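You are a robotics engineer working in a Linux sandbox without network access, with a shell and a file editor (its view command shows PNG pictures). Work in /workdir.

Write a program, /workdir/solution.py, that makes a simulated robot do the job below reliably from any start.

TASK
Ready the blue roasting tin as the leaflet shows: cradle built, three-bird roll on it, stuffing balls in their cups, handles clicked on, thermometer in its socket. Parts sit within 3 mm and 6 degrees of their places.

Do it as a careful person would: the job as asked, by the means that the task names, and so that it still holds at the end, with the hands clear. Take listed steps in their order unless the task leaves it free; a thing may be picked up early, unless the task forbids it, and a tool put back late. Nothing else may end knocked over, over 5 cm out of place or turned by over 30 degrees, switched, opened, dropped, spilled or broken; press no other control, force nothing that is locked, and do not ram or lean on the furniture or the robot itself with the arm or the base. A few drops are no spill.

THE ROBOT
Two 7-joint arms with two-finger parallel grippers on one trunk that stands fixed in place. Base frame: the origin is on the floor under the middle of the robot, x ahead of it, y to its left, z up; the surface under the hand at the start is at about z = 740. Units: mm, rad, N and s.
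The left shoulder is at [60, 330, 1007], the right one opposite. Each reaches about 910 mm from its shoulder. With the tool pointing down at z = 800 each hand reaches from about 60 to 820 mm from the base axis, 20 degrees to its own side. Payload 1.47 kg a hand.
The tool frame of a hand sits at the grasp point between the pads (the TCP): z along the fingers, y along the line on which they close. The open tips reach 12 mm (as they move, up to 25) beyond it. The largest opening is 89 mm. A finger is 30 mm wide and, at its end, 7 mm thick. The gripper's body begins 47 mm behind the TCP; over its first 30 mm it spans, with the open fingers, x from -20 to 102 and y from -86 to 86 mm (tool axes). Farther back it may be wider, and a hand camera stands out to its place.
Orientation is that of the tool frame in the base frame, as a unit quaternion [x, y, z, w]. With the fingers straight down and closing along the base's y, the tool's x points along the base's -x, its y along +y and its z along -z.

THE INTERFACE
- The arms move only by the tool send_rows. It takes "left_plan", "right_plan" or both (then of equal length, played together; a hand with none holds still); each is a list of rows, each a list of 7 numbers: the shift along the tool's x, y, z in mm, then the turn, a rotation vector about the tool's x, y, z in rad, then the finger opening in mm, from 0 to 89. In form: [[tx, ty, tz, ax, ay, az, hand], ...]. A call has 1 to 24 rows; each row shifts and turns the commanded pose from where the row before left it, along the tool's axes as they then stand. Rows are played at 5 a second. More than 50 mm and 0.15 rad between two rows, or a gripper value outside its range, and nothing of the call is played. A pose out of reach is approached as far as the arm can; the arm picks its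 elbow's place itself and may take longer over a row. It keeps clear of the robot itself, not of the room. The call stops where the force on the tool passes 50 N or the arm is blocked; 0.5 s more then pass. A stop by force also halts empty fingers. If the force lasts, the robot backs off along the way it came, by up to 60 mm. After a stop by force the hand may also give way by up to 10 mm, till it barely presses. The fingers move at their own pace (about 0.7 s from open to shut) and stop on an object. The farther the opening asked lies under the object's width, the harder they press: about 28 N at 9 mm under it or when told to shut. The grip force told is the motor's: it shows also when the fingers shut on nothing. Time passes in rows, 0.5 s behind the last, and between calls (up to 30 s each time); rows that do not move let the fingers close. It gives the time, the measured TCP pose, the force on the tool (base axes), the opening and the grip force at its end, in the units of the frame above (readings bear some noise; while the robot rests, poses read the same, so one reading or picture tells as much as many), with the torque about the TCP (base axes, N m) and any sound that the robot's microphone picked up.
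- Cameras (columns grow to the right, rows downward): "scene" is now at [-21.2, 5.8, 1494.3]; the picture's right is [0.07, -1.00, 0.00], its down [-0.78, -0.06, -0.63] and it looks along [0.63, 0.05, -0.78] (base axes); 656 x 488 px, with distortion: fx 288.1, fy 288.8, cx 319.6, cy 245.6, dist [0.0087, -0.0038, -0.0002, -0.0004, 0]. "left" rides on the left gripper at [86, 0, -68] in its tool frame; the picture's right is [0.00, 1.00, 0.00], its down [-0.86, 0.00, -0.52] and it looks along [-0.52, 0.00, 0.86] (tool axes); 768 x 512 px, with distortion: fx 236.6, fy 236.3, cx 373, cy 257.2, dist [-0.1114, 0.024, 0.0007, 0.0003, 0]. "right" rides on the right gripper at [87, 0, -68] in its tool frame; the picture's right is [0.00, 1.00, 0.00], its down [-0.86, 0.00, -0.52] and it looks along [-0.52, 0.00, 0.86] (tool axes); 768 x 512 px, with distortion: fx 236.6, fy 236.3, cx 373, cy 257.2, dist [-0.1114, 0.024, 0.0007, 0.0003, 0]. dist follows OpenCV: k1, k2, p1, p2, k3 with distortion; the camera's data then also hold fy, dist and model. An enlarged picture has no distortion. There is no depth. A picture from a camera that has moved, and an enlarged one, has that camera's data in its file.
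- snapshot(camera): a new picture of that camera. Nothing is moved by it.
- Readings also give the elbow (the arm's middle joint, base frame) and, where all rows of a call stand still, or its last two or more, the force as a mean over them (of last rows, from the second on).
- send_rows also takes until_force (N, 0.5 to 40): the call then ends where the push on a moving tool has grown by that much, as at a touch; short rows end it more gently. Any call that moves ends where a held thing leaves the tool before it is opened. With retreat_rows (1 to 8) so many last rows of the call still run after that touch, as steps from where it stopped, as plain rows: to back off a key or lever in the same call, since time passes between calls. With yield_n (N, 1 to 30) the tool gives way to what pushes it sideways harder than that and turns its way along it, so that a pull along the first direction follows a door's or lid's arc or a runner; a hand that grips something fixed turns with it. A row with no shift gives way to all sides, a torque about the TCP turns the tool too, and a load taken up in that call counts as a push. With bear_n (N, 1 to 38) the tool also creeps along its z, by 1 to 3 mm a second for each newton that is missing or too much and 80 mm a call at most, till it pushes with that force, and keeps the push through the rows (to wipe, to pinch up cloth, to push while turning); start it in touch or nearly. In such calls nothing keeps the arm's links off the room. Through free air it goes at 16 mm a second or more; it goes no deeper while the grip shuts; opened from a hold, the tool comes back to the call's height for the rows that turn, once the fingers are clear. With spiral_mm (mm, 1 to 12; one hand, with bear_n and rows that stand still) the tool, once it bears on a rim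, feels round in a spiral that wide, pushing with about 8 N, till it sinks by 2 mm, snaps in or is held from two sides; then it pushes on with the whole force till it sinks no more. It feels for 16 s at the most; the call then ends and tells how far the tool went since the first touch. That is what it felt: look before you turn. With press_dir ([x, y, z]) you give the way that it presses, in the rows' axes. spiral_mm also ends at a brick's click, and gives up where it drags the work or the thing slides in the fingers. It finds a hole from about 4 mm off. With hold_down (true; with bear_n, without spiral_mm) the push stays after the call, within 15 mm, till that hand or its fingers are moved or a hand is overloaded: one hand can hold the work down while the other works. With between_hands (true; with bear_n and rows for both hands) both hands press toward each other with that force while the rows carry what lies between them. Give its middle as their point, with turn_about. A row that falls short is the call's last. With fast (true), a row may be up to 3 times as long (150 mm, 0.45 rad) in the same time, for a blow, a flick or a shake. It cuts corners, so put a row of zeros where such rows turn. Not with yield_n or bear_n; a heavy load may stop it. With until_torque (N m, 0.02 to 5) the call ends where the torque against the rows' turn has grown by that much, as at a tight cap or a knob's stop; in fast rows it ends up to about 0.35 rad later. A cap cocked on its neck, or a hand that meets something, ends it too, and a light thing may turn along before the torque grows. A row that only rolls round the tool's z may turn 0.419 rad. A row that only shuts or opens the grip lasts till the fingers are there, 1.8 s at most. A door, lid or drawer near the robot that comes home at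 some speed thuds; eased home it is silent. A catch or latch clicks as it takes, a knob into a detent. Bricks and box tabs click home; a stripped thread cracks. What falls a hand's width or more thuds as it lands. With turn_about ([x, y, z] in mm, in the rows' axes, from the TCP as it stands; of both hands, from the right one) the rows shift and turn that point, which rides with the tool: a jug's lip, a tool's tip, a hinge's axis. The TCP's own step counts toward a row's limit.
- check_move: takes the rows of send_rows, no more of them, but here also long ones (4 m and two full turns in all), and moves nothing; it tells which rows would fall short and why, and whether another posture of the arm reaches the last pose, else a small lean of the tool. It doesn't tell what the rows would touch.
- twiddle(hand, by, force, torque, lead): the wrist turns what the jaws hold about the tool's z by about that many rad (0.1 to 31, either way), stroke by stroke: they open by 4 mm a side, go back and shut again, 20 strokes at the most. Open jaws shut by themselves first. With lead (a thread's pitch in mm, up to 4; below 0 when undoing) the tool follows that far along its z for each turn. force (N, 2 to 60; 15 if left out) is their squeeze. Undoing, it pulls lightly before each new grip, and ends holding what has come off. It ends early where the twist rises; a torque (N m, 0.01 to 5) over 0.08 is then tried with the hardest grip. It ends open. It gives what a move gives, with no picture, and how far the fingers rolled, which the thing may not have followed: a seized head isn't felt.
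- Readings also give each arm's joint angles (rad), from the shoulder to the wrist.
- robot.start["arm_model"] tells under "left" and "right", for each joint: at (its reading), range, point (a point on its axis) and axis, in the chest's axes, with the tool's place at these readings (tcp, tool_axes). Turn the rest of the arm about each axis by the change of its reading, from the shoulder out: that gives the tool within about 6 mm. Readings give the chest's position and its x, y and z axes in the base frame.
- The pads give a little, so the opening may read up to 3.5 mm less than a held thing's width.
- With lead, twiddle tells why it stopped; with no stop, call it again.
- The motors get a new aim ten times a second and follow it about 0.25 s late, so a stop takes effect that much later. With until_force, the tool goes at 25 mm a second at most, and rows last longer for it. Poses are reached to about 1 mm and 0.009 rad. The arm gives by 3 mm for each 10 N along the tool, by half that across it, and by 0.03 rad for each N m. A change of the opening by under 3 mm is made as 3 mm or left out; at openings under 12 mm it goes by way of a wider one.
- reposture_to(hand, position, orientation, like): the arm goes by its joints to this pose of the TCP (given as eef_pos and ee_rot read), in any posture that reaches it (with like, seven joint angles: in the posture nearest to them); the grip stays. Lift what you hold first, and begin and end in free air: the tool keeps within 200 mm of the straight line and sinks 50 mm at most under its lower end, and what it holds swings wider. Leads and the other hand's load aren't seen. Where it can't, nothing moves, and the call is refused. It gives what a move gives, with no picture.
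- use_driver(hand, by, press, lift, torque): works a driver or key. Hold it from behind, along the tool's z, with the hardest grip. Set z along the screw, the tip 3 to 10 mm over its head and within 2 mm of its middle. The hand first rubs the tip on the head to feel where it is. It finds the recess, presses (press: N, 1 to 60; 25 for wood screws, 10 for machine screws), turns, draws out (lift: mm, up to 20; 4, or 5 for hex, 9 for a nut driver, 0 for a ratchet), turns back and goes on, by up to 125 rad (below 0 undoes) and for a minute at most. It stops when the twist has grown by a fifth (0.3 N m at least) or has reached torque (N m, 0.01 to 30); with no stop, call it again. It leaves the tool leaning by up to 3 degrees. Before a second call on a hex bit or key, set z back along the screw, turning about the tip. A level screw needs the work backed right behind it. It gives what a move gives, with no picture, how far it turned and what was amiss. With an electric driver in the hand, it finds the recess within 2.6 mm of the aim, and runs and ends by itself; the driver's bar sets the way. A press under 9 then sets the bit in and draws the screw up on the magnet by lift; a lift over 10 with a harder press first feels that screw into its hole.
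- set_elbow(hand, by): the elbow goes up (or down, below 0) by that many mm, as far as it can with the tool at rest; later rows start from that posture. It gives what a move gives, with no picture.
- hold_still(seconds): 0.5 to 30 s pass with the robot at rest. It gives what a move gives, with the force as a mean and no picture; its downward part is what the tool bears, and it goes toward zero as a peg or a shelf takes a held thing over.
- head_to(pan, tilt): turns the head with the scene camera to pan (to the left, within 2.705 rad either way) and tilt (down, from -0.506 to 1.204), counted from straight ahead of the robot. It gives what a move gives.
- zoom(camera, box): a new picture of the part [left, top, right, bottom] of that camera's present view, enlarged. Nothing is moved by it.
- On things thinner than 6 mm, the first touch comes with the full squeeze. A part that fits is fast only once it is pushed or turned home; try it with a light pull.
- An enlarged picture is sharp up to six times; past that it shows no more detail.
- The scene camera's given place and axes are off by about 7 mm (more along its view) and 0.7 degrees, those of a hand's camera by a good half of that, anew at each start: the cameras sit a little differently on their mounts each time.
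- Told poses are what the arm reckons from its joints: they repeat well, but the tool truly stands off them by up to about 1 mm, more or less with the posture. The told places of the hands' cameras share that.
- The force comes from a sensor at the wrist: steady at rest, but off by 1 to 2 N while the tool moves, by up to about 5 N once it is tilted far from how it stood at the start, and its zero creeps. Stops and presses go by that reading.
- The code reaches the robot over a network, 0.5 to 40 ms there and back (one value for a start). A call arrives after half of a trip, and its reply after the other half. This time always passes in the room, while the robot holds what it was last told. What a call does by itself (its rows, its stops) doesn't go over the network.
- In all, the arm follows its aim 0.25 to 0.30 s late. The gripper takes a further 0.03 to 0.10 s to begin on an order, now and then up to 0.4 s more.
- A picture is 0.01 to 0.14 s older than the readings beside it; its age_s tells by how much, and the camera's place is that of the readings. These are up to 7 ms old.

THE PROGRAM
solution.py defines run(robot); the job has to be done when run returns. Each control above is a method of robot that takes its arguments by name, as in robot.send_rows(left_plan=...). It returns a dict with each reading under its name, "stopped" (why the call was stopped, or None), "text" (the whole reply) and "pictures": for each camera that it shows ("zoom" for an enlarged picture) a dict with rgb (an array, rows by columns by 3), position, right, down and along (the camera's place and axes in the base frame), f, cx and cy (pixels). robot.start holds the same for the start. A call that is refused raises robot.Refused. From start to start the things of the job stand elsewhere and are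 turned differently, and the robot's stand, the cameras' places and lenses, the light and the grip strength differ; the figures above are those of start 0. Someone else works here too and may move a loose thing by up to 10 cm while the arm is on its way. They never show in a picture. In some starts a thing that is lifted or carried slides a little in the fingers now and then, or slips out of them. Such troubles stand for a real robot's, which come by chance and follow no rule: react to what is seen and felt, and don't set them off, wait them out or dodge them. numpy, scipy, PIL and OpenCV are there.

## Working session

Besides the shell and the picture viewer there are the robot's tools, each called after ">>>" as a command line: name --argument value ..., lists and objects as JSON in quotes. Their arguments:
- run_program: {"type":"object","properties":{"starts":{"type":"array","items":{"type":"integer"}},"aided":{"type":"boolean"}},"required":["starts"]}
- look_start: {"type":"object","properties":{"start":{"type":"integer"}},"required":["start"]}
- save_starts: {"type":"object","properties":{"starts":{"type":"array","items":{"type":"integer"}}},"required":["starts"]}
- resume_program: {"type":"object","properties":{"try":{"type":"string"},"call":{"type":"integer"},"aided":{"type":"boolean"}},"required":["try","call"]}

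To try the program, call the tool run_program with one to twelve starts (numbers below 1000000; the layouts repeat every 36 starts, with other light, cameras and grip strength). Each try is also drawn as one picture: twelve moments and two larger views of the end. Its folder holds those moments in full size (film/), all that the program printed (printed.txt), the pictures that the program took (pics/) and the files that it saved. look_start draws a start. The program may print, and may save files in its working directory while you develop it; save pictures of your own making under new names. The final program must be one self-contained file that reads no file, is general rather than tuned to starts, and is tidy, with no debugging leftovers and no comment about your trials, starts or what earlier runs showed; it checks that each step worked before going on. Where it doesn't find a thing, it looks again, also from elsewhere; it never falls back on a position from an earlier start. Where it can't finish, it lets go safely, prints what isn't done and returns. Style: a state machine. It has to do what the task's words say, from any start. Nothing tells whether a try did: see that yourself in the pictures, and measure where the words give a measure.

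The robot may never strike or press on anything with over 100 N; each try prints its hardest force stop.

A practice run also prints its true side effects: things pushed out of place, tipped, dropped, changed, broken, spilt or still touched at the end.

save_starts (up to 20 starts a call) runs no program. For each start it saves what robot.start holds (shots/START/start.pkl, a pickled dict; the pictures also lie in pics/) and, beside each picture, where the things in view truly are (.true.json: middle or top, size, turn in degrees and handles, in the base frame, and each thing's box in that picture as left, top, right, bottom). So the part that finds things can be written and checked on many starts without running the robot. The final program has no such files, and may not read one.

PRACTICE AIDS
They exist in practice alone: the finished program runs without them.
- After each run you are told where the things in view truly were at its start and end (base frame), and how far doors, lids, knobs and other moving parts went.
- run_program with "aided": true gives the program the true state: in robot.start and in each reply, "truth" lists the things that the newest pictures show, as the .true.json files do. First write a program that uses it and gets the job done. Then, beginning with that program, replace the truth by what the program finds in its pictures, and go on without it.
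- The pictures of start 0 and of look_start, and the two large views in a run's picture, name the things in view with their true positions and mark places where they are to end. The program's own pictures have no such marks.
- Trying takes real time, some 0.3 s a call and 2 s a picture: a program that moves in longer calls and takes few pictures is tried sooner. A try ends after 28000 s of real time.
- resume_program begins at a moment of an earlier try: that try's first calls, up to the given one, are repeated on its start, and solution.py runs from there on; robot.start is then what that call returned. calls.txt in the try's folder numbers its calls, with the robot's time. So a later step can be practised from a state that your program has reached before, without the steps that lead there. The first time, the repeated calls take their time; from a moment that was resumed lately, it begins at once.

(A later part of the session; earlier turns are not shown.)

```bash
cd /workdir && cat src/60_world.py
```

```text
# ---------------------------------------------------------------- what is known about the table

class Setback(Exception):
    """A step didn't work out."""


class World:
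    """Poses are in the base frame, but that of the held part is in the tool frame.

    doubts are finds that a close look did not bear out. sightings counts close looks at the tin where it now stands."""

    def __init__(self, hands=()):
        self.hands, self.steps = hands, leaflet_steps()
        self.room = Thing(ROOM, flat(230, 570, TABLE, 0))
        self.tin = self.tray = self.stand = self.held = None
        self.leaflets, self.racks, self.loose, self.doubts = [], {}, [], []
        self.lumps, self.cached, self.sightings = np.zeros((0, 3)), (None, None), 0

    @property
    def places(self):
        return [place for step in self.steps for place in step]

    @property
    def placed(self):
        return [place.part for place in self.places if place.part]

    def due(self):
        """The next place to fill: of the empty ones in the first unfinished step, the hardest to reach."""
        def distance(place):
            return min(np.linalg.norm((self.tin.pose @ place.pose)[:3, 3] - shoulder(side)) for side in (1, -1))

        empty = ([place for place in step if not place.part] for step in self.steps)
        return max(next(filter(None, empty), []), key=distance, default=None)

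    def missing(self, kind):
        return kind.count - sum(thing.kind is kind for thing in (*self.placed, *self.loose, self.held) if thing)

    def mistakes(self):
        return [thing for thing in self.doubts if sum(overlap(thing, other) for other in self.doubts) > 1]

    def things(self, without=None):
        things = self.room, *self.leaflets, *self.racks.values(), self.tin, self.tray, self.stand, *self.placed, *self.loose
        return [thing for thing in things if thing and thing is not without]

    def clutter(self, without=None):
        things = self.things(without)
        state = (len(self.lumps), *(thing.pose.tobytes() for thing in things))
        if state != self.cached[0]:
            self.cached = state, Clutter(np.concatenate([self.lumps] + [thing.skin for thing in things]))
        return self.cached[1]

    def bounds(self):
        """The corners of the part of the table on which the kit may lie."""
        return self.room.pose[:2, 3] + [10, -980], self.room.pose[:2, 3] + [770, -10]

    def in_tin(self, point):
        return (np.abs(carry(inverse(self.tin.pose), point)[:2]) < (148, 108)).all()

    def floor(self, point):
        on_tray = self.tray and (np.abs(carry(inverse(self.tray.pose), point)[:2]) < 116).all()
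        return TABLE + TIN_FLOOR * bool(on_tray or self.in_tin(point))

    def move_tin(self, T):
        self.tin.pose = flat(*T[:2, 3], TABLE, yaw_of(T))
        for place in self.places:
            if place.part:
                place.part.pose = self.tin.pose @ place.pose

    def install(self, thing, place):
        self.loose.remove(thing)
        place.part, thing.pose = thing, self.tin.pose @ place.pose

    def shade(self, pictures, thing):
        """Tells the pictures what may stand between them and the thing."""
        near = [other for other in self.things(thing) if np.linalg.norm(other.pose[:3, 3] - thing.pose[:3, 3]) < 290]
        for picture in pictures:
            picture.screens = [*picture.fingers, *(solid for other in near for solid in other.solids)]
            if self.held and picture.fingers and thing.kind not in (self.held.kind, self.held.kind.squashed):
                picture.screens += list(self.held.kind.shape.solids_at(picture.tool @ self.held.pose))

    def fit(self, pictures, thing, *spans):
        """The thing's pose by close pictures, or None if they don't bear it out. A later span has to fit clearly better."""
        kind, best, needed = thing.kind, None, thing.kind.proof
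        self.shade(pictures, thing)
        for span in spans:
            T, proof = kind.locate(pictures, thing.pose, span)
            log("  fit", kind.name, pv(T), "moved", untwist(inverse(thing.pose) @ T), "proof", proof)  #dev
            _FITS.append((kind.name, [p.number for p in pictures], [p.pose for p in pictures], T, proof))  #dev
            if proof > needed:
                best, needed = T, proof + 0.07
        return best

    def find_room(self, picture, span):
        T, proof = locate([picture], ROOM.shape, self.room.pose, [span, span, 0, 0, 0, 0], 1.0)
        log("room", pv(T), proof)  #dev
        if proof < 0.2:
            raise Setback("the table's edges are not in sight")
        return T

    def find_leaflets(self, view):
        T, proof = locate([view.picture], LEAFLET.shape, self.room.pose @ shift(608, -430), [100, 100, 0, 0, 0, 3], 1.5)
        log("leaflet", pv(T), proof)  #dev
        if proof < 0.4:
            raise Setback("the leaflet is not in sight")
        self.leaflets = [Thing(LEAFLET, T), Thing(LEAFLET, T @ shift(-12, -715))]

    def find_tin(self, view):
        if self.tin and self.in_view(view, self.tin, 1.5):
            return
        found = view.hunt(TIN, *self.bounds(), wipe=False)
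        if not found:
            raise Setback("the tin is not in sight")
        ends, self.sightings = [found[0].pose @ flip for flip in HALF_TURNS], 0
        if self.placed:
            self.move_tin(min(ends, key=lambda T: apart(T, self.tin.pose)[1]))
        else:
            self.tin = Thing(TIN, max(ends, key=lambda T: support([view.picture], TIN.shape, T)))
        log("tin", pv(self.tin.pose))  #dev

    def share_shown(self, pictures, thing):
        """How much of the thing's outline is in these pictures and not hidden by something else."""
        def count(framed):
            return sum(len(picture.outline(thing.kind.shape, thing.pose, framed=framed)[0]) for picture in pictures)

        self.shade(pictures, thing)
        shown = count(True)
        for picture in pictures:
            picture.screens = []
        return shown / max(count(False), 1)

    def in_view(self, view, thing, share):
        """Whether the view shows the thing about where it is thought to be, with that share of the usual proof."""
        self.shade([view.whole], thing)
        proof = locate([view.whole], thing.kind.shape, thing.pose, level_span(thing.pose, 5, 0), 1.0)[1]
        log("  in view", thing.kind.name, pv(thing.pose), proof)  #dev
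        return bool(proof > share * thing.kind.proof)

    def forget_absent(self, view):
        self.loose = [thing for thing in self.loose
                      if self.share_shown([view.whole], thing) < 0.5 or self.in_view(view, thing, 0.7)]

    def hunt(self, view, kind, count=1):
        things = view.hunt(kind, *self.bounds(), count, self.loose + self.mistakes()) if count > 0 else []
        for thing in things:
            height = thing.pose[2, 3] + self.floor(thing.pose[:3, 3]) - TABLE
            thing.pose[:3, 3] = view.picture.at_height(view.picture.project(thing.pose[:3, 3]), height)
            log("  found", kind.name, pv(thing.pose))  #dev
        return things

    def find_parts(self, view):
        """Adds the loose parts that the view shows clearly to those that are known. Returns those that need a close look."""
        for thing in (*self.leaflets, self.tin, *self.placed, *self.loose):
            view.cover(thing)
        self.tray = self.tray or next(iter(view.hunt(TRAY, *self.bounds(), wipe=False)), None)
        self.stand = self.stand or next(iter(self.hunt(view, STAND)), None)
        if self.stand:
            view.cover(self.stand)
        for kind in (ROLL, BALL, HANDLE):
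            self.loose += self.hunt(view, kind, self.missing(kind))
        for kind, rack in RACKS.items():
            for row in self.hunt(view, rack.row, self.missing(kind) // kind.count):
                self.racks[kind] = Thing(rack.kind, row.pose)
                self.loose += [Thing(kind, row.pose @ slot) for slot in rack.slots]
        suspects = [thing for kind in RACKS for thing in self.hunt(view, kind, self.missing(kind))]
        for thing in filter(None, (self.tray, *self.racks.values())):
            view.cover(thing)
        lumps = view.lumps()
        self.lumps = lumps[lumps[:, 0] > self.bounds()[0][0]]
        view.wipe(morph(view.masks["tinted"] | view.masks["brown"], cv2.MORPH_DILATE, 9))
        if self.missing(THERMOMETER):
            suspects += self.hunt(view, THERMOMETER, 2)
            suspects += [Thing(THERMOMETER, self.stand.pose @ IN_STAND)] if self.stand else []
        return suspects

    def verify(self, pictures, place, tolerance):
        """Measures a part against its place. One that is off counts as loose again, and one that isn't seen as lost."""
        thing = place.part
        spans = [[6, 6, 1, 0, 0, 0]] if thing.kind is BALL else [[6, 6, 0, 0, 0, 3], [6, 6, 6, 3, 3, 3]]
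        T = self.fit(pictures, thing, *spans)
        log("placed", thing.kind.name, None if T is None else untwist(inverse(thing.pose) @ T))  #dev
        if T is not None:
            miss = np.linalg.norm((T - thing.pose)[:3, 3] * [1, 1, 0.6])
            if miss < tolerance or thing.kind is HANDLE:
                return True
            thing.pose = T
            self.loose.append(thing)
        place.part = None
        return False

    def verify_shown(self, pictures, kinds, tolerance):
        for place in self.places:
            if place.part and place.kind in kinds and self.share_shown(pictures, place.part) > 0.65:
                self.verify(pictures, place, tolerance)

    def adopt(self):
        """Counts loose parts as placed that already sit in a place of the present step."""
        step = next((step for step in self.steps if not all(place.part for place in step)), [])
        for place, thing in itertools.product(step, self.loose):
            if not place.part and thing.kind is place.kind and thing.kind is not HANDLE and thing in self.loose:
                twins = self.tin.pose @ place.pose @ np.array(place.kind.twins)
                if any(distance < 1.5 and angle < 8 for distance, angle in (apart(T, thing.pose) for T in twins)):
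                    self.install(thing, place)

    def take_stock(self, pictures):
        """Checks the known parts against close pictures; those that have gone count as missing."""
        for thing in list(self.loose):
            if self.share_shown(pictures, thing) > 0.65:
                T = self.fit(pictures, thing, level_span(thing.pose, 6, 4, 2, 1))
                if T is None:
                    self.loose.remove(thing)
                else:
                    thing.pose = T

    def could_lie(self, thing):
        """Whether the thing would rest on the table or on something known, rather than be sunk in or float."""
        lowest, (low, high) = thing.skin[:, 2].min() - TABLE, self.bounds()
        if (thing.pose[:2, 3] < low - 10).any() or (thing.pose[:2, 3] > high + 10).any():
            return False
        return -4 < lowest < 8 or (lowest > 0 and self.clutter().gap_to(thing.skin) < 6)

    def find_strays(self, pictures, kind, point, reach, certainty):
        """Adds the missing parts of a kind that the pictures show for certain within reach of point. Returns likely ones."""
        while self.missing(kind):
            found = strays(self, pictures, kind, point, reach)
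            log("strays", kind.name, [(pv(t.pose), round(float(p), 2)) for t, p in found[:4]])  #dev
            if not found or found[0][1] < certainty:
                return [thing for thing, proof in found[:2] if proof > kind.proof]
            thing = found[0][0]
            _FITS.append((kind.name, [p.number for p in pictures], [p.pose for p in pictures], thing.pose, found[0][1]))  #dev
            self.loose.append(thing)
            self.lumps = self.lumps[cKDTree(thing.skin[:, :2]).query(self.lumps[:, :2])[0] > 25]
        return []


def strays(world, pictures, kind, point, reach):
    """Things of a kind that would account for what the known things leave unexplained, with their proof, the best first."""
    known, leads = world.things(), []
    rests = [T for some in kind.rests.values() for T in some] + list(kind.tumbles)
    for picture in pictures:
        picture.screens = [*picture.fingers, *(solid for board in world.leaflets for solid in board.solids)]
        view = Overview(from_above([picture], point - reach - 130, point + reach + 130))
        view.picture.screens = picture.screens
        view.picture = view.picture.without(known)
        for board in world.leaflets:
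            view.cover(board)
        leads += view.leads(kind, kind.colour or "edges", rests, point[:2] - reach, point[:2] + reach, True)[:15]
    views, tried, found = [picture.without(known) for picture in pictures], [], []
    for _, T in sorted(leads, key=lambda lead: -lead[0]):
        if len(tried) < 12 and not any(distance < 10 and angle < 15 for distance, angle in (apart(T, S) for S in tried)):
            tried.append(T)
            T, proof = kind.locate(views, T, level_span(T, 12, 6, 20, 12), 1.0)
            if proof > 0.7 * kind.proof:
                found.append(max((T, proof), kind.locate(views, T, level_span(T, 5, 5, 5, 10)), key=lambda find: find[1]))
    things, others = [], [other for other in world.loose + world.placed if other.kind is kind]
    for T, proof in sorted(found, key=lambda find: -find[1]):
        thing = Thing(kind, T)
        if world.could_lie(thing) and not any(apart(other.pose, T)[0] < 5 for other in others):
            things.append((thing, proof))
            others.append(thing)
    return things
```

```bash
cd /workdir && cat src/70_plan.py
```

```text
# ---------------------------------------------------------------- choosing grips and paths

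HOVER, LEAST_ROOM = 70.0, 0.6


@dataclass(eq=False)
class Move:
    """One hand takes a thing with the tool at pick, and lets go of it with the tool at put.

    place is None where the thing is only shifted, and grip too where the fingers, open by opening, only drag it."""

    hand: Hand
    thing: Thing
    grip: Grip
    opening: float
    pick: np.ndarray
    put: np.ndarray
    place: Place = None
    shifts: bool = True


def backed(T, by=HOVER):
    return T @ shift(0, 0, -by)


class Options:
    """Tool poses for one end of a move, by grip, site and twin. The room round one is checked once it is a favourite.

    The fingers open by spread beyond the grip's width, and the tool needs room to rise by lift."""

    def __init__(self, hand, holds, sites, clutter_at, spread, lift=50):
        self.hand, self.holds, self.clutter_at, self.spread, self.lift = hand, holds, clutter_at, spread, lift
        self.poses = poses = sites @ np.array([grip.pose for grip in holds])[:, None, None]
        lean = np.degrees(np.arccos(np.clip(-poses[..., 2, 2], -1, 1)))
        heights = sites[..., 2, 3] - sites[..., 2, 3].min(-1, keepdims=True)
        self.costs = np.where(lean < 62, 0.03 * lean + 0.5 * heights, np.inf)
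        for variants in (poses, backed(poses), raised(poses, lift)):
            able = np.isfinite(self.costs)
            self.costs[able] += strain(hand.side, variants[able]) / 3
        for T in hand.failures:
            self.costs += 6 * (np.abs(poses - T).max(-2) @ [25, 25, 25, 1] < 9)
        self.checked = np.zeros(self.costs.shape, bool)

    def best(self):
        return self.costs.reshape(len(self.costs), -1).min(1)

    def favourite(self, k):
        return (k, *np.unravel_index(self.costs[k].argmin(), self.costs.shape[1:]))

    def settled(self, k):
        """Whether the favourite with grip k has been checked before; checks it otherwise."""
        index = self.favourite(k)
        if self.checked[index]:
            return True
        T, clutter, shut, room = self.poses[index], self.clutter_at(index[1]), self.holds[k].width, 12.0
        wide, risen = shut + self.spread, raised(T, self.lift)
        for pose, gap in ((T, wide), (T, shut), (backed(T, 20), wide), (backed(T), wide), (raised(T, 0.4 * self.lift), shut),
                          (risen, shut)):
            room = clutter.round_hand(pose, gap, room) if room > LEAST_ROOM else room
        for pose in (T, backed(T), risen):
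            room = min(room, clutter.round_arm(self.hand.side, pose) / 2) if room > LEAST_ROOM else room
        self.costs[index] += 6 / room - 6 / 12 if room > LEAST_ROOM else np.inf
        self.checked[index] = True
        return False


def best_pair(pairs):
    """Of pairs of Options (picks and puts, one pair a hand, the first preferred) the easiest two poses with the same grip.

    Returns the hand, the grip, the site's number and the two poses; None if there are none."""
    holds = pairs[0][0].holds
    extras = np.add.outer(0.7 * np.arange(len(pairs)), [grip.cost for grip in holds])
    totals = np.array([picks.best() + puts.best() for picks, puts in pairs]) + extras
    while np.isfinite(totals.min()):
        choice, k = np.unravel_index(totals.argmin(), totals.shape)
        picks, puts = pairs[choice]
        if all(options.settled(k) for options in sorted((puts, picks), key=lambda options: options.costs.size)):
            pick = picks.favourite(k)
            return picks.hand, holds[k], pick[1], picks.poses[pick], puts.poses[puts.favourite(k)]
        totals[choice, k] = picks.costs[k].min() + puts.costs[k].min() + extras[choice, k]
    return None


def plan_move(world, hands, things, goals, rough=False):
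    """The easiest way to take one of the things to one of the goal poses, or None."""
    kind = things[0].kind
    holds = [grip for grip in kind.grips if rough or not grip.rough]
    starts = np.array([thing.pose for thing in things])[:, None] @ np.array(kind.twins)
    round_thing = functools.cache(lambda k: world.clutter(things[k]))
    round_goal = world.clutter(things[0] if len(things) == 1 else None)
    found = best_pair([(Options(hand, holds, starts, round_thing, kind.margin),
                        Options(hand, holds, np.array(goals)[None], lambda _: round_goal, kind.slack)) for hand in hands])
    if found is None:
        return None
    hand, grip, site, pick, put = found
    return Move(hand, things[site], grip, grip.width + kind.margin, pick, put)


def plan_put(world, hand, width, goals):
    """The best of the goal poses for the thing that the hand holds, or None."""
    held, clutter = world.held, world.clutter()
    puts = Options(hand, [Grip(inverse(held.pose), width)], np.array(goals)[None], lambda _: clutter,
                   held.kind.slack)
    while np.isfinite(puts.best()[0]):
        if puts.settled(0):
            return goals[puts.favourite(0)[2]]
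    return None


def seats(world, place):
    """All the poses in which a part may be let go of at its place."""
    twins = place.kind.twins
    if place.kind is BALL:
        twins = [raised(T, by) for T in spins(Z, (90, 98, 82), HALF_TURNS) for by in (0, 5, 9)]
    return world.tin.pose @ raised(place.pose, place.drop) @ np.array(twins)


def free_spots(world, without=None):
    """Spots on the free table in front of the robot, the handiest first."""
    xs, ys = np.arange(max(world.bounds()[0][0] + 60, 300), 640, 20), np.arange(-300, 400, 20)
    spots = np.array([spot for spot in itertools.product(xs, ys) if world.floor((*spot, 0)) == TABLE])
    spots = spots[cKDTree(world.clutter(without).points[:, :2]).query(spots)[0] > 45]
    return spots[np.argsort(np.linalg.norm((spots - [400, 0]) * [1, 1.3], axis=1))]


def rest_spots(world, thing, count=14):
    """Poses in which the thing could be laid down on the free table."""
    kind, low = thing.kind, world.bounds()[0]
    taken = cKDTree(world.clutter(thing).points[:, :2])
    rest, chosen, poses = list(kind.rests.values())[-1][-1], [], []
    for spot in free_spots(world, thing):
        if len(chosen) < count and all(np.linalg.norm(spot - other) > 50 for other in chosen):
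            turned = [flat(*spot, TABLE, yaw) @ rest for yaw in np.arange(0, kind.period or 1, 30)]
            turned = [T for T in turned if taken.query(carry(T, kind.shape.skin[::5])[:, :2])[0].min() > 25
                      and carry(T, kind.shape.skin)[:, 0].min() > low[0] + 25]
            chosen, poses = chosen + [spot] * bool(turned), poses + turned
    return poses


def plan_relay(world, hands, things, goals):
    """A move to a spot from which a second move reaches one of the goals."""
    kind = things[0].kind
    stops = [Thing(kind, T) for T in rest_spots(world, things[0])]
    for _ in range(4):
        onward = plan_move(world, world.hands, stops, goals) if stops else None
        if not onward:
            return None
        move = plan_move(world, hands, things, onward.thing.pose @ np.array(kind.twins), rough=True)
        if move:
            return move
        stops.remove(onward.thing)
    return None


@functools.cache
def hooks():
    """Poses of the shut fingers just behind a low thing: the origin is on the floor, and x points into the thing's side."""
    outline, poses = Shape(1.5), []
    for (low, high), k in itertools.product(finger_boxes(0)[:3], (1, -1)):
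        outline.box(low * [1, k, 1], high * [1, k, 1], edges=True)
    for lean, bearing, yaw in itertools.product((5, 16, 27, 36, 44, 51), range(0, 360, 30), range(0, 360, 30)):
        T = tool_pose((0, 0, 0), yaw, lean * turn(Z, bearing)[:2, 0])
        points = carry(T, outline.points)
        points = points[points[:, 2] < points[:, 2].min() + 14]
        front = points[points[:, 0] > points[:, 0].max() - 1.5]
        if front[:, 2].min() < points[:, 2].min() + 3 or np.ptp(points[:, 0]) < 50:
            pose = shift(-3 - points[:, 0].max(), -front[:, 1].mean(), 2.5 - points[:, 2].min()) @ T
            poses.append(Grip(pose, 0, 0.05 * (20 - np.ptp(front[:, 1])) + 0.03 * np.ptp(points[:, 0])))
    return poses


def pushed(thing, contact, step):
    """Where a thing on the floor goes when a point of it is pushed along by a short step."""
    lever = contact - thing.pose[:3, 3]
    spread = thing.kind.shape.skin.var(0).sum()
    angle = np.degrees(np.cross(lever, step)[2] / (spread + lever[:2] @ lever[:2]))
    return Thing(thing.kind, flat(*contact + step, angle) @ shift(*-contact) @ thing.pose)


def shoves(world, thing):
    """For each place at a handle's sides and ends: its pose, the poses to which it could be pushed, and what each gains."""
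    clutter, spot = world.clutter(thing), free_spots(world)[0]
    base = flat(*thing.pose[:2, 3], world.floor(thing.pose[:3, 3]), yaw_of(thing.pose))
    faces = [flat(along, -9, 0, 90) for along in (0, 25, -25, 52, -52)] + [shift(-66)]
    least = min(clutter.gap_to(thing.skin) - 0.5, 4)

    def remoteness(thing):
        return np.linalg.norm(thing.skin[:, :2] - spot, axis=1).mean() - 2 * min(clutter.gap_to(thing.skin), 12)

    for face in (base @ twin @ face for twin in HALF_TURNS for face in faces):
        ends, gains = [], []
        for skew in (0, 20, -20):
            step, moved = 10 * (face @ turn(Z, skew))[:3, 0], thing
            for count in range(1, 9):
                moved = pushed(moved, face[:3, 3] + (count - 1) * step, step)
                if clutter.gap_to(moved.skin) < least or apart(moved.pose, thing.pose)[1] > 35:
                    break
                gain = remoteness(thing) - remoteness(moved)
                if gain > 4:
                    ends, gains = ends + [shift(*(count + 0.3) * step) @ face], gains + [gain]
        if ends:
            yield face, np.array(ends), np.array(gains)


def plan_drag(world, hands, things):
    """A move that sets the shut fingers against one of the handles and brings it toward free room, or None."""
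    choices = [(thing, *shove) for thing in things for shove in shoves(world, thing)]
    for thing, face, ends, gains in sorted(choices, key=lambda choice: -choice[-1].max()):
        clutter = world.clutter(thing)
        pairs = [[Options(hand, hooks(), sites, lambda _: clutter, 0, 0) for sites in (face[None, None], ends[None])]
                 for hand in hands]
        for _, puts in pairs:
            puts.costs -= 0.08 * gains
        found = best_pair(pairs)
        if found:
            hand, _, _, pick, put = found
            if clutter.round(hand.side, (pick + put) / 2, 0) > LEAST_ROOM:
                return Move(hand, thing, None, 0, pick, put)
    return None


def plan_step(world, hands, things, place):
    """A move straight to the place, or else one that makes such a move possible."""
    goals = seats(world, place)
    move = plan_move(world, hands, things, goals)
    if move:
        move.place, move.shifts = place, False
    move = move or plan_relay(world, hands, things, goals)
    return move or (plan_drag(world, hands, things) if place.kind is HANDLE else None)


def within_reach(side, T):
    """T, drawn in toward the shoulder as far as the arm needs."""
    inward = unit((shoulder(side) - T[:3, 3]) * [1, 1, 0])
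    poses = np.array([shift(*(inward * by)) @ T for by in range(0, 200, 10)])
    return poses[(posture(side, poses)[0][:, 3] > 0.66).argmax()]


def detours(side, A, B):
    """Ways from A to B as lists of stops: straight, then over ever higher arches, then round by chance."""
    def lifted(T, height):
        return within_reach(side, raised(T, height - T[2, 3])) if height > T[2, 3] else T

    for height in (0, 850, 875, 900, 930, 970):
        yield [A, lifted(A, height), lifted(B, height), B]
    random = np.random.default_rng(0)
    for k in range(400):
        stops = []
        for near, far in ((A, B), (B, A)):
            T = (near if random.random() < 0.7 else far).copy()
            T[:3, 3] = near[:3, 3] + (far - near)[:3, 3] * random.uniform(0, 0.5)
            scatter = (30 + k / 3) * random.normal([-0.4, -0.4 * side, 0.8], 0.7)
            scatter[2] = max(scatter[2], min(A[2, 3], B[2, 3]) - T[2, 3])
            stops.append(within_reach(side, shift(*scatter) @ T))
        yield [A, *stops, B]


def plan_path(hand, goal, clutter, load=None):
    """Straight legs from the hand's pose to goal that keep clear, or None. load: points on what the hand holds."""
    def room(T):
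        space = clutter.round(hand.side, T, max(hand.opening, hand.gap), 16)
        if load is not None:
            points = carry(T, load)
            space = min(space, clutter.gap_to(points), points[:, 2].min() - TABLE)
        return space

    def passable(path):
        if np.abs(np.diff(posture(hand.side, path)[0], axis=0)).max() > 0.6:
            return False
        if np.isinf(strain(hand.side, path[2:], 0.15)).any():
            return False
        needs = np.min([0.7 * space - 1 + 0.08 * np.linalg.norm(path[:, :3, 3] - T[:3, 3], axis=1)
                        for T, space in ends], 0)
        return all(room(path[k]) >= min(needs[k], 14) for k in np.random.default_rng(0).permutation(len(path)))

    ends = [(T, room(T)) for T in (hand.aim, goal)]
    for stops in detours(hand.side, hand.aim, goal):
        legs = [sweep(hand.side, A, B) for A, B in zip(stops, stops[1:]) if A is not B]
        if passable(np.concatenate(legs)):
            return legs
    return None


def stretches(legs):
    """The legs, cut up and grouped so that the tool turns only a little in each group: the elbow drifts as it turns."""
    groups = [[]]
    for leg in legs:
        first, *others = np.array_split(leg, int(sum(apart(A, B)[1] for A, B in zip(leg, leg[1:])) / 50) + 1)
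        groups[-1].append(first)
        groups += [[piece] for piece in others]
    return groups


def viewpoint(hand, clutter, point, distance, twist_by=0.0):
    """A pose from which the hand's camera sees the point, the camera's side turned by twist_by from outward."""
    outward = unit((point - shoulder(hand.side))[:2])
    yaw = np.degrees(np.arctan2(outward[1], outward[0])) + twist_by
    for farther, lean, slant in itertools.product((0, 40, 90), (0, 15, 30), (26, 13, 0)):
        T = tool_pose((0, 0, 0), yaw, outward * lean)
        ray = carry(T @ turn(Y, -slant), Z)
        T = shift(*(point - (distance + farther) * ray - carry(T, hand.camera_on_tool[:3, 3]))) @ T
        if strain(hand.side, T) < 3 and clutter.round(hand.side, T, hand.opening) > 18:
            return T
    return None
```

```bash
cd /workdir && cat dev/lg.py && cat runs/042_start6/printed.txt | head -60 && ls runs/042_start6 | head -20 && grep -n "SETBACK\|LOST" runs/042_start6/log.txt
```

```text
import sys,glob,re
# lg.py RUN from to [grep]
d=sorted(glob.glob(f'/workdir/runs/{sys.argv[1]}*'))[0]
L=open(d+'/log.txt').read().split('\n')
a=int(sys.argv[2]) if len(sys.argv)>2 else 0; b=int(sys.argv[3]) if len(sys.argv)>3 else len(L)
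pat=sys.argv[4] if len(sys.argv)>4 else ''
for i,l in list(enumerate(L))[a:b]:
    if pat and not re.search(pat,l): continue
    l=re.sub(r'\s+',' ',l).replace('[ ','[').replace(' ]',']').replace(' z 0.000 0.000 1.000','').replace('-0.000','0').replace('0.000','0')
    l=re.sub(r'(left|right) joints allow[^\]]*\]','',l)
    if 'q' not in sys.argv[5:]: l=re.sub(r' q \[[^\]]*\]','',l)
    print(i,l[:330])
slid rod [ 0.6 -0.  -0.9  0.  -0.   0. ]
slid rod [ 0.5 -0.  -1.2 -0.   0.6 -0. ]
setback in LIFT the rod didn't come up
LOST rod [790. 390. 825.] 297
setback in LIFT the roll didn't come up
LOST roll [ 701. -186.  838.] 375
slid roll [ 1.4 -0.   1.   0.   2.9  0. ]
slid roll [-2.3 -0.   3.5  0.   2.2  0. ]
setback in LIFT the ball didn't come up
setback in SEAT the ball has slipped out of the fingers
LOST ball [701.   8. 783.] 460
setback in GRASP the ball isn't where it was
setback in CHOOSE the ball can't be brought to its place
setback in CHOOSE the ball can't be brought to its place
setback in CHOOSE the ball can't be brought to its place
setback in CHOOSE the ball can't be brought to its place
setback in CHOOSE the ball can't be brought to its place
setback in CHOOSE the ball can't be brought to its place
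Stopped because the ball can't be brought to its place. Not in place: 1 x ball, 2 x handle, 1 x thermometer
calls.txt
film
film.png
fits.pkl
log.txt
pics
printed.txt
searches.pkl
solution.py
state000.pkl
state001.pkl
state002.pkl
state003.pkl
state004.pkl
state005.pkl
state006.pkl
state007.pkl
state008.pkl
state009.pkl
state010.pkl
803:SETBACK the rod didn't come up
806:LOST rod
1040:SETBACK the roll didn't come up
1043:LOST roll
1230:SETBACK the ball didn't come up
1282:SETBACK the ball has slipped out of the fingers
1285:LOST ball
1829:SETBACK the ball isn't where it was
1928:SETBACK the ball can't be brought to its place
1956:SETBACK the ball can't be brought to its place
1984:SETBACK the ball can't be brought to its place
2012:SETBACK the ball can't be brought to its place
2040:SETBACK the ball can't be brought to its place
2068:SETBACK the ball can't be brought to its place
```

```bash
cd /workdir && cat src/15_dev.py && cat dev/mkresume.py && cat dev/x_roll2.py
```

```text
import pickle, time, json  #dev
_LOG = []; _FITS = []; _CALLS = [0, 0, 0]  #dev
def log(*a):  #dev
    if not _LOG: _LOG.append(open("log.txt", "w") if "OFFLINE" not in globals() else None); np.set_printoptions(precision=2, suppress=True, linewidth=200)  #dev
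    print(*[round(float(v), 2) if isinstance(v, (float, np.floating)) else v for v in a], file=_LOG[0], flush=True)  #dev
def log_reply(h, r):  #dev
    _CALLS[0] += hasattr(h, 'aim')  #dev
    extra = [l for l in r["text"].split("\n") if not l.startswith(("left_", "right_", "t:", "chest", "head pan", "left joints al", "right joints al", "stopped in"))]  #dev
    e = untwist(inverse(h.aim) @ h.pose) if hasattr(h, "aim") else 0  #dev
    log("   ", h.name[0], "t", r["t"], h.pose[:3, 3], "e", e, "F", h.force, "M", h.torque, "gap", h.gap, h.squeeze, "q", "[" + " ".join("%.3f" % a for a in h.joints) + "]", (r["stopped"] or "")[:(300 if "left the" in (r["stopped"] or "") else 90)], " | ".join(extra)[:300])  #dev
def pv(T):  #dev
    return "(%.1f %.1f %.1f yaw %.1f z %.3f %.3f %.3f)" % (*T[:3, 3], yaw_of(T), *T[:3, 2])  #dev
STOP = [99]  #dev
def _plain(o, memo, robot):  #dev
    if id(o) in memo: return ("ref", memo[id(o)])  #dev
    if o is robot: return ("robot",)  #dev
    if type(o).__name__ == "Wrapped": return ("robot",)  #dev
    if isinstance(o, Kind): return ("kind", o.name if o.name != "rack" else [k for k, r in RACKS.items() if r.kind is o][0].name + " rack")  #dev
    if isinstance(o, (Clutter, Picture, Exception)): return ("v", None)  #dev
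    if isinstance(o, np.ndarray) and o.dtype == np.uint8: return ("rgb", o.shape)  #dev
    if isinstance(o, (list, tuple)): return (type(o).__name__, [_plain(x, memo, robot) for x in o])  #dev
    if isinstance(o, dict): return ("dict", [(_plain(k, memo, robot), _plain(x, memo, robot)) for k, x in o.items()])  #dev
    if type(o).__name__ in globals() and hasattr(o, "__dict__") and not isinstance(o, Enum):  #dev
        memo[id(o)] = n = len(memo); return ("obj", type(o).__name__, n, {k: _plain(x, memo, robot) for k, x in o.__dict__.items() if k != "cached"})  #dev
    return ("v", o) if not isinstance(o, Enum) else ("state", o.name)  #dev
def _revive(p, memo, robot):  #dev
    t = p[0]  #dev
    if t == "ref": return memo[p[1]]  #dev
    if t == "robot": return robot  #dev
    if t == "state": return State[p[1]]  #dev
    if t == "kind": return {**{k.name: k for k in globals().values() if isinstance(k, Kind)}, **{k.name + " rack": r.kind for k, r in RACKS.items()}}[p[1]]  #dev
    if t == "rgb": return np.zeros(p[1], np.uint8)  #dev
    if t in ("list", "tuple"): return {"list": list, "tuple": tuple}[t](_revive(x, memo, robot) for x in p[1])  #dev
    if t == "dict": return {_revive(k, memo, robot): _revive(x, memo, robot) for k, x in p[1]}  #dev
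    if t == "obj":  #dev
        memo[p[2]] = o = object.__new__(globals()[p[1]])  #dev
        if p[1] == "World": o.cached = (None, None)  #dev
        for k, x in p[3].items(): setattr(o, k, _revive(x, memo, robot))  #dev
        return o  #dev
    return p[1]  #dev
_STATES = []; _SEARCHES = []  #dev
def checkpoint(job, state):  #dev
    if "OFFLINE" in globals(): return  #dev
    if state.name in ("CHOOSE", "SEAT", "RECOVER", "CARRY", "FINISH", "RELEASE", "INSPECT", "DONE"):  #dev
        log("checkpoint", len(_STATES), "call", _CALLS[0] + _CALLS[2]); _STATES.append((state.name, _CALLS[0] + _CALLS[2], _plain(job, {}, job.robot)))  #dev
        pickle.dump(_STATES[-1], open("state%03d.pkl" % (len(_STATES) - 1), "wb")); pickle.dump(_FITS, open("fits.pkl", "wb"))  #dev
        if state.name == "CHOOSE" and len(job.world.placed) >= STOP[0]: Job.choose = lambda s: State.FINISH  #dev
import sys,glob,pickle,base64,zlib,subprocess
# mkresume.py RUN STATE [extra.py ...] : builds solution.py that resumes from that checkpoint
d=sorted(glob.glob(f'/workdir/runs/{sys.argv[1]}*'))[0]
raw=open(f'{d}/state{int(sys.argv[2]):03d}.pkl','rb').read()
name,call,_=pickle.loads(raw)
open('/workdir/dev/x_resume.py','w').write(f'''
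import base64, zlib
def revived(robot):
    name, call, plain = pickle.loads(zlib.decompress(base64.b64decode({base64.b64encode(zlib.compress(raw))!r})))
    job = _revive(plain, {{}}, robot)
    _CALLS[2] = call
    for h in job.hands: h.note(robot.start) if h.name + "_eef_pos" in robot.start else None
    _CALLS[0] = 0
    fresh = Job.__new__(Job)
    for k, v in getattr(Job, "_defaults", {{}}).items():
        if not hasattr(job, k): setattr(job, k, v)
    return job, State[name]
def run(robot):
    job, state = revived(robot)
    if "experiment" in globals(): return experiment(job, state)
    job.run(state)
''')
subprocess.run(['python3','/workdir/build.py','/workdir/dev/x_resume.py',*sys.argv[3:]])
print('try',d.split('/')[-1],'call',call,'state',name)
def experiment(job, state):
    for _ in range(2): state = getattr(job, state.name.lower())()
    h = job.hand
    job.approach()
    def step(o):
        h.open_to(o); return "%.1f>%.1f/%.1f%s" % (o, h.gap, h.squeeze, "!" if h.stopped else "")
    for k in range(6):
        out = [step(o) for o in (57, 53.5, 49.5, 46, 46)]
        h.go(raised(h.aim, 30), 60); out.append("up %.1f/%.1f Fz %.1f%s" % (h.gap, h.squeeze, h.force[2], "!" if h.stopped else ""))
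        h.go(job.move.pick, 30); out.append(step(70))
        print(" ".join(out))
    h.go(raised(h.aim, 70))
```

```bash
cd /workdir && python3 dev/lg.py 042_start6 1195 1300 | cut -c1-300
```

```text
1195  zoom 136 [171, 0, 728, 371]
1196  fit tin (614.6 109.3 739.9 yaw -90.0 z -0.001 0 1.000) moved [0.15 0.13 -0.13 0.07 -0. 0.02] proof 0.82
1197  fit roll (614.7 107.9 803.4 yaw -90.3) moved [1.54 0.17 0. 0. 0. -0.35] proof 0.73
1198  fit roll (614.8 107.4 803.7 yaw -90.4 z 0 0.026 1.000) moved [2.03 0.2 0.31 0. -1.51 -0.4] proof 0.76
1199 placed roll [1.54 0.17 0. 0. 0. -0.35]
1200 == CHOOSE
1201 checkpoint 53 call 430
1202 move right ball (583.4 -178.5 779.4 yaw 0.0 z 0 0.139 -0.990) -> (699.9 7.8 778.7 yaw -8.0 z 0.019 0.138 -0.990) True
1203 == AIM
1204 play 10 {}
1205  r t 794.9 [542.91 -34.51 870.04] e [-0.57 0.09 0.01 -0.12 0.16 0.22] F [0.5 -0.3 0.1] M [0.05 0.08 0.02] gap 41.5 0.2 
1206 play 11 {}
1207  r t 797.7 [513.03 -189.42 846.93] e [-0.35 1.42 1.57 0.15 0.12 0.11] F [0.4 -0.5 0.1] M [0.09 0.07 0.02] gap 41.5 0.0 
1208  zoom 137 [237, 58, 495, 230]
1209 play 6 {}
1210  r t 799.6 [583.33 -188.02 848.63] e [-0.05 -0.2 0.08 0.15 0.12 0.11] F [0.5 -0.2 0.2] M [0.04 0.07 0.02] gap 41.5 0.0 
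1211  zoom 138 [265, 183, 475, 323]
1212  fit ball (583.4 -176.2 760.0 yaw 0.0) moved [0.07 -0.48 0.08 0. 0. 0.] proof 1.0
1213  fit ball (583.4 -176.2 760.0 yaw 0.0) moved [0.07 -0.48 0.09 0. 0. 0.] proof 1.0
1214 == GRASP
1215 play 6 {}
1216  r t 801.9 [583.23 -183.12 811.33] e [-0.21 -0.33 -0.16 0.15 0.11 -0.01] F [0.5 -0.6 0.5] M [0.09 0.08 0.02] gap 41.5 0.1 
1217  zoom 139 [263, 209, 480, 353]
1218  fit ball (583.3 -176.2 760.0 yaw 0.0) moved [-0.16 0.01 0. 0. 0. 0.] proof 1.0
1219 play 11 {'until_force': 4}
1220  r t 804.7 [582.83 -178.12 779.43] e [-0.61 -0.84 0.13 0.15 0.11 -0.01] F [0.2 -0.7 0.3] M [0.11 0.04 0.01] gap 41.5 0.0 
1221 play 1 {}
1222  r t 805.7 [583.43 -179.02 779.33] e [-0.01 0.06 0.1 0.15 0.11 -0.01] F [0.3 -0.5 0.6] M [0.1 0.05 0.01] gap 30.0 5.6 
1223 play 1 {}
1224  r t 807.1 [583.43 -179.02 779.43] e [-0.01 0.05 0. 0.15 0.11 -0.01] F [0.5 -0.6 0.3] M [0.1 0.08 0.02] gap 30.0 3.6 
1225 held [0.01 -0.05 -0. -0.15 -0.11 0.01]
1226 == LIFT
1227 play 6 {}
1228  r t 808.5 [583.83 -178.82 828.03] e [0.39 0.05 1.42 0.15 0.24 0.1] F [0.4 0. 0.1] M [0.01 0.05 0.01] gap 28.8 1.6 stopped in row 5 (right hand): the held thing left the tool; the commanded pose is now the measured one 
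1229 SETBACK the ball didn't come up
1230 == RECOVER
1231 checkpoint 54 call 441
1232 play 9 {'until_force': 15}
1233  r t 810.9 [583.23 -178.62 867.73] e [-0.21 -0.32 0.26 0.15 0.11 -0.01] F [0.1 -0.6 -0.3] M [0.11 0.02 0.01] gap 28.8 1.5 
1234 == SURVEY
1235 play 12 {}
1236  r t 814.0 [519.03 -200.42 1100.46] e [-0.97 0.42 -0.46 0.11 0.34 0.23] F [0.3 -0.1 -0.2] M [0.03 0.05 0.] gap 28.8 1.8 
1237  r t 816.5 [260.63 -449.42 1169.87] e [-259.24 249.36 -69.8 -0.11 -0.11 0.23] F [0.4 -0.3 0.] M [0.06 0.05 0.] gap 28.8 2.3 
1238  zoom 140 [373, 250, 629, 439]
1239  zoom 141 [210, 227, 437, 397]
1240  zoom 142 [77, 206, 284, 360]
1241  zoom 143 [400, 161, 563, 282]
1242  zoom 144 [274, 146, 424, 258]
1243  zoom 145 [159, 127, 312, 241]
1244 leaflet (839.1 129.0 740.0 yaw -0.2) 0.84
1245  in view tin (614.6 109.4 740.0 yaw -90.0) 0.73
1246  in view ball (542.1 -91.1 760.3 yaw 0.0) 0.72
1247  in view ball (457.5 -102.2 755.3 yaw 0.0) 0.67
1248  in view ball (423.3 -186.9 755.3 yaw 0.0) 0.66
1249  in view ball (372.0 -107.9 755.3 yaw 0.0) 0.63
1250  in view ball (798.2 -157.2 752.4 yaw 0.0) 0.62
1251  in view ball (793.3 -79.0 754.5 yaw 0.0) 0.53
1252  in view ball (771.0 -244.3 755.5 yaw 0.0) 0.65
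1253  in view handle (502.7 511.1 747.5 yaw 165.1) 0.76
1254  in view handle (548.5 457.6 747.5 yaw -1.1) 0.69
1255  in view thermometer (794.0 206.2 760.6 yaw 37.5 z 0.757 0.598 0.263) 0.54
1256 == CARRY
1257 checkpoint 55 call 450
1258  r t 819.5 [521.13 -199.02 1098.97] e [261.13 -250.98 71.03 -0.11 -0.11 -0.23] F [0.3 -0.4 -0.1] M [0.09 0.04 0.] gap 28.8 2.2 
1259 play 20 {}
1260  r t 824.4 [702.06 8.77 828.63] e [1.5 -0.82 0.2 0.02 -0.22 0.12] F [0.1 -0.3 0.] M [0.05 0.02 0.01] gap 28.8 1.8 
1261  zoom 146 [43, 141, 509, 451]
1262  fit tin (614.5 110.1 740.6 yaw -90.0 z 0.001 -0.003 1.000) moved [-0.64 -0.06 0.61 -0.03 0.14 0.01] proof 0.73
1263 == SEAT
1264 checkpoint 56 call 453
1265 play 4 {}
1266  r t 826.1 [700.86 8.17 802.23] e [0.2 -0.08 0.5 0.02 -0.22 0.12] F [0.2 -0.3 0.3] M [0.05 0.03 0.01] gap 28.8 2.0 
1267 play 2 {}
1268  r t 827.9 [700.26 6.77 802.33] e [-0.43 1.07 0.23 0.02 -0.22 0.12] F [0.1 -0.4 0.1] M [0.07 0.03 0.01] gap 28.8 1.4 
1269 play 2 {}
1270  r t 828.9 [700.46 8.47 802.83] e [-0.39 0.11 -0.2 0.02 -0.22 0.12] F [0.3 -0.4 0.1] M [0.07 0.05 0.01] gap 28.8 2.0 
1271 play 2 {}
1272  r t 829.9 [700.26 8.27 802.43] e [-0.74 -0.06 0.23 0.02 -0.22 0.12] F [0.4 -0.3 0.] M [0.05 0.06 0.01] gap 28.8 2.3 
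1273 play 2 {}
1274  r t 831.2 [701.56 7.37 802.43] e [0.12 0.74 0.12 0.02 -0.22 0.12] F [-0.1 -0.4 0.4] M [0.05 -0.02 0.] gap 28.8 2.0 
1275 play 24 {'until_force': 5}
1276  r t 836.8 [701.36 7.67 783.83] e [-0.04 0.36 -0.23 0.02 -0.22 0.12] F [0.1 -0.7 1.2] M [0.1 -0.03 0.] gap 28.8 1.8 
1277 entered at (0.0, 0.0)
1278 play 13 {'until_force': 2}
1279  r t 838.1 [700.76 8.27 782.53] e [-0.54 -1.18 -6.22 0.03 -0.34 0.13] F [0.2 -0.6 -0.1] M [0.1 0.03 0.01] gap 28.8 0.8 stopped in row 4 (right hand): the force on the tool changed by as much as was asked; the 
1280 seat height 3.82 error [0.08 0.28]
1281 SETBACK the ball has slipped out of the fingers
1282 == RECOVER
1283 checkpoint 57 call 460
1284 LOST ball
1285 play 9 {'until_force': 15}
1286  r t 840.5 [701.06 8.67 823.33] e [-0.19 -0.75 -0.7 0.02 -0.22 0.12] F [0.3 -0.2 -0.2] M [0.04 0.05 0.] gap 28.8 2.0 
1287 == INSPECT
1288 checkpoint 58 call 461
1289 play 14 {}
1290  r t 844.1 [549.39 100.89 943.57] e [-0.35 -0.55 -1. 0. -0. 0.08] F [0.4 -0.6 0.1] M [0.11 0.08 0.] gap 28.8 1.4 
1291  zoom 147 [165, 0, 638, 315]
1292 play 6 {}
1293  r t 845.9 [589.67 40.38 936.17] e [-0.34 -0.04 -0.01 -0.11 -0.03 -0.18] F [0.2 -0.4 -0.2] M [0.07 0.04 -0.01] gap 28.8 2.2 
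1294  zoom 148 [101, 0, 572, 313]
1295  fit tin (614.3 109.2 739.9 yaw -90.0) moved [0.44 -0.24 -0.07 -0.01 -0. -0.] proof 0.8
1296  fit roll (614.5 107.3 803.4 yaw -90.2) moved [2.25 0.08 0. 0. 0. -0.21] proof 0.72
1297  fit roll (614.5 107.3 804.4 yaw -90.2 z 0 0.012 1.000) moved [2.17 0.1 1.02 -0. -0.67 -0.23] proof 0.72
1298 placed roll [2.25 0.08 0. 0. 0. -0.21]
1299 == CHOOSE
```

```bash
cd /workdir && python3 dev/lg.py 042_start6 785 810 | cut -c1-420; python3 dev/lg.py 042_start6 1015 1045 | cut -c1-420
```

```text
785 play 6 {}
786  l t 519.5 [787. 390.02 808.78] e [-0.21 0.06 0.45 0.3 0.03 0.1] F [0.9 0.7 -0.1] M [-0.1 0.13 -0.01] gap 16.1 0.0 
787  zoom 93 [75, 0, 691, 410]
788  fit rod (791.3 390.4 759.7 yaw 92.2 z 0 0.002 1.000) moved [0.1 -0.03 -0. -0. 0. 0.] proof 0.69
789 play 11 {'until_force': 4}
790  l t 522.6 [789.7 389.92 775.98] e [-0.34 -0.12 1.36 0.3 0.03 0.1] F [1.2 0.5 -0.2] M [-0.08 0.17 -0.01] gap 16.1 0.1 
791 play 3 {'until_force': 1.5}
792  l t 523.8 [789.8 389.72 775.28] e [-0.55 -0.09 0.56 0.3 0.03 0.1] F [1.1 0.3 -0.3] M [-0.05 0.15 -0.01] gap 16.1 0.1 
793 play 1 {}
794  l t 524.8 [789.8 389.72 775.18] e [-0.55 -0.1 0.66 0.3 0.03 0.1] F [0.9 0.5 0.] M [-0.09 0.11 0.] gap 6.8 27.5 
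795 held [0.55 0.08 -2.16 -0.3 -0.03 -0.1]
796  zoom 94 [47, 0, 714, 445]
797  fit rod (791.4 389.0 759.6 yaw 92.0 z -0.087 0.002 0.996) moved [-1.18 -0.29 -0.15 0. 0.13 -0.19] proof 0.58
798  in hand [-0.59 0.2 -2.01 -0.3 -0.16 0.09]
799 == LIFT
800 play 6 {}
801  l t 526.4 [790.2 390.12 824.98] e [-0.16 0.3 0.9 0.22 -0.05 0.1] F [0.8 0.2 0.4] M [-0.04 0.11 0.] gap 0.0 22.2 stopped in row 5 (left hand): the held thing left the tool; the commanded pose is now the measured one 
802 SETBACK the rod didn't come up
803 == RECOVER
804 checkpoint 32 call 297
805 LOST rod
806 play 9 {'until_force': 15}
807  l t 528.8 [790.6 390.42 865.08] e [0.12 0.81 -0.16 0.22 -0.05 0.1] F [0.9 0.3 -0.4] M [-0.06 0.13 -0.01] gap 0.0 23.1 
808 == INSPECT
809 checkpoint 33 call 298
1015  zoom 114 [21, 73, 499, 391]
1016 play 6 {}
1017  r t 683.0 [700.12 -186.18 856.07] e [0.28 -0.22 -0.06 0.08 -0.08 0.13] F [0.2 -0.4 0.1] M [0.09 0.04 0.] gap 70.8 0.1 
1018  zoom 115 [146, 80, 611, 390]
1019  fit roll (700.8 -186.3 773.2 yaw 88.9 z 0 0.017 1.000) moved [0.22 -0.48 0.9 0. 0.97 0.23] proof 0.7
1020  fit roll (700.8 -186.4 773.1 yaw 88.9 z 0 0.021 1.000) moved [0.09 -0.46 0.77 -0. 1.18 0.19] proof 0.7
1021 == GRASP
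1022 play 6 {}
1023  r t 685.7 [700.52 -185.68 819.07] e [-0.2 -0.31 -0.17 -0.09 0.24 -0.2] F [0.2 -0.5 0.1] M [0.1 0.04 0.01] gap 70.8 0.1 
1024  zoom 116 [128, 90, 636, 429]
1025  fit roll (700.6 -186.4 773.2 yaw 88.8 z 0 0.017 1.000) moved [-0.1 0.21 0. 0. -0. -0.13] proof 0.7
1026 play 11 {'until_force': 4}
1027  r t 688.7 [700.72 -185.78 787.37] e [0.24 -0.11 -0.47 -0.09 0.24 -0.2] F [0.3 -0.1 0.2] M [0.04 0.05 0.] gap 70.8 0.1 
1028 play 1 {}
1029  r t 689.9 [700.92 -185.68 788.27] e [0.33 0.09 -1.37 -0.09 0.24 -0.2] F [0.5 -0.4 2.4] M [0.12 0.08 0.01] gap 47.2 6.2 
1030 play 1 {}
1031  r t 690.7 [700.92 -185.68 788.27] e [0.23 0.06 -0.97 -0.09 0.24 -0.2] F [1. -0.3 2.7] M [0.1 0.08 0.01] gap 47.2 5.6 
1032 held [-0.33 -0.09 1.37 0.09 -0.24 0.2]
1033  zoom 117 [113, 109, 657, 472]
1034  fit squashed roll (700.7 -187.1 771.9 yaw 88.9 z 0 0.002 1.000) moved [-0.53 0.06 -1.61 -0. -1.04 0.13] proof 0.81
1035  in hand [-1.12 -0.05 2.98 0.09 0.8 0.07]
1036 == LIFT
1037 play 6 {}
1038  r t 692.8 [700.72 -185.98 837.97] e [-0.07 -0.13 -0.67 -0.09 0.24 -0.2] F [0.4 -0.5 0.5] M [0.09 0.06 0.01] gap 44.9 0.0 stopped in row 6 (right hand): the held thing left the tool; the commanded pose is now the measured one 
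1039 SETBACK the roll didn't come up
1040 == RECOVER
1041 checkpoint 43 call 375
1042 LOST roll
1043 play 9 {'until_force': 15}
1044  r t 695.2 [700.52 -185.78 878.17] e [0.12 -0.34 -0.87 -0.09 0.24 -0.2] F [0.4 -0.7 0.1] M [0.12 0.07 0.] gap 44.9 0.1 
```

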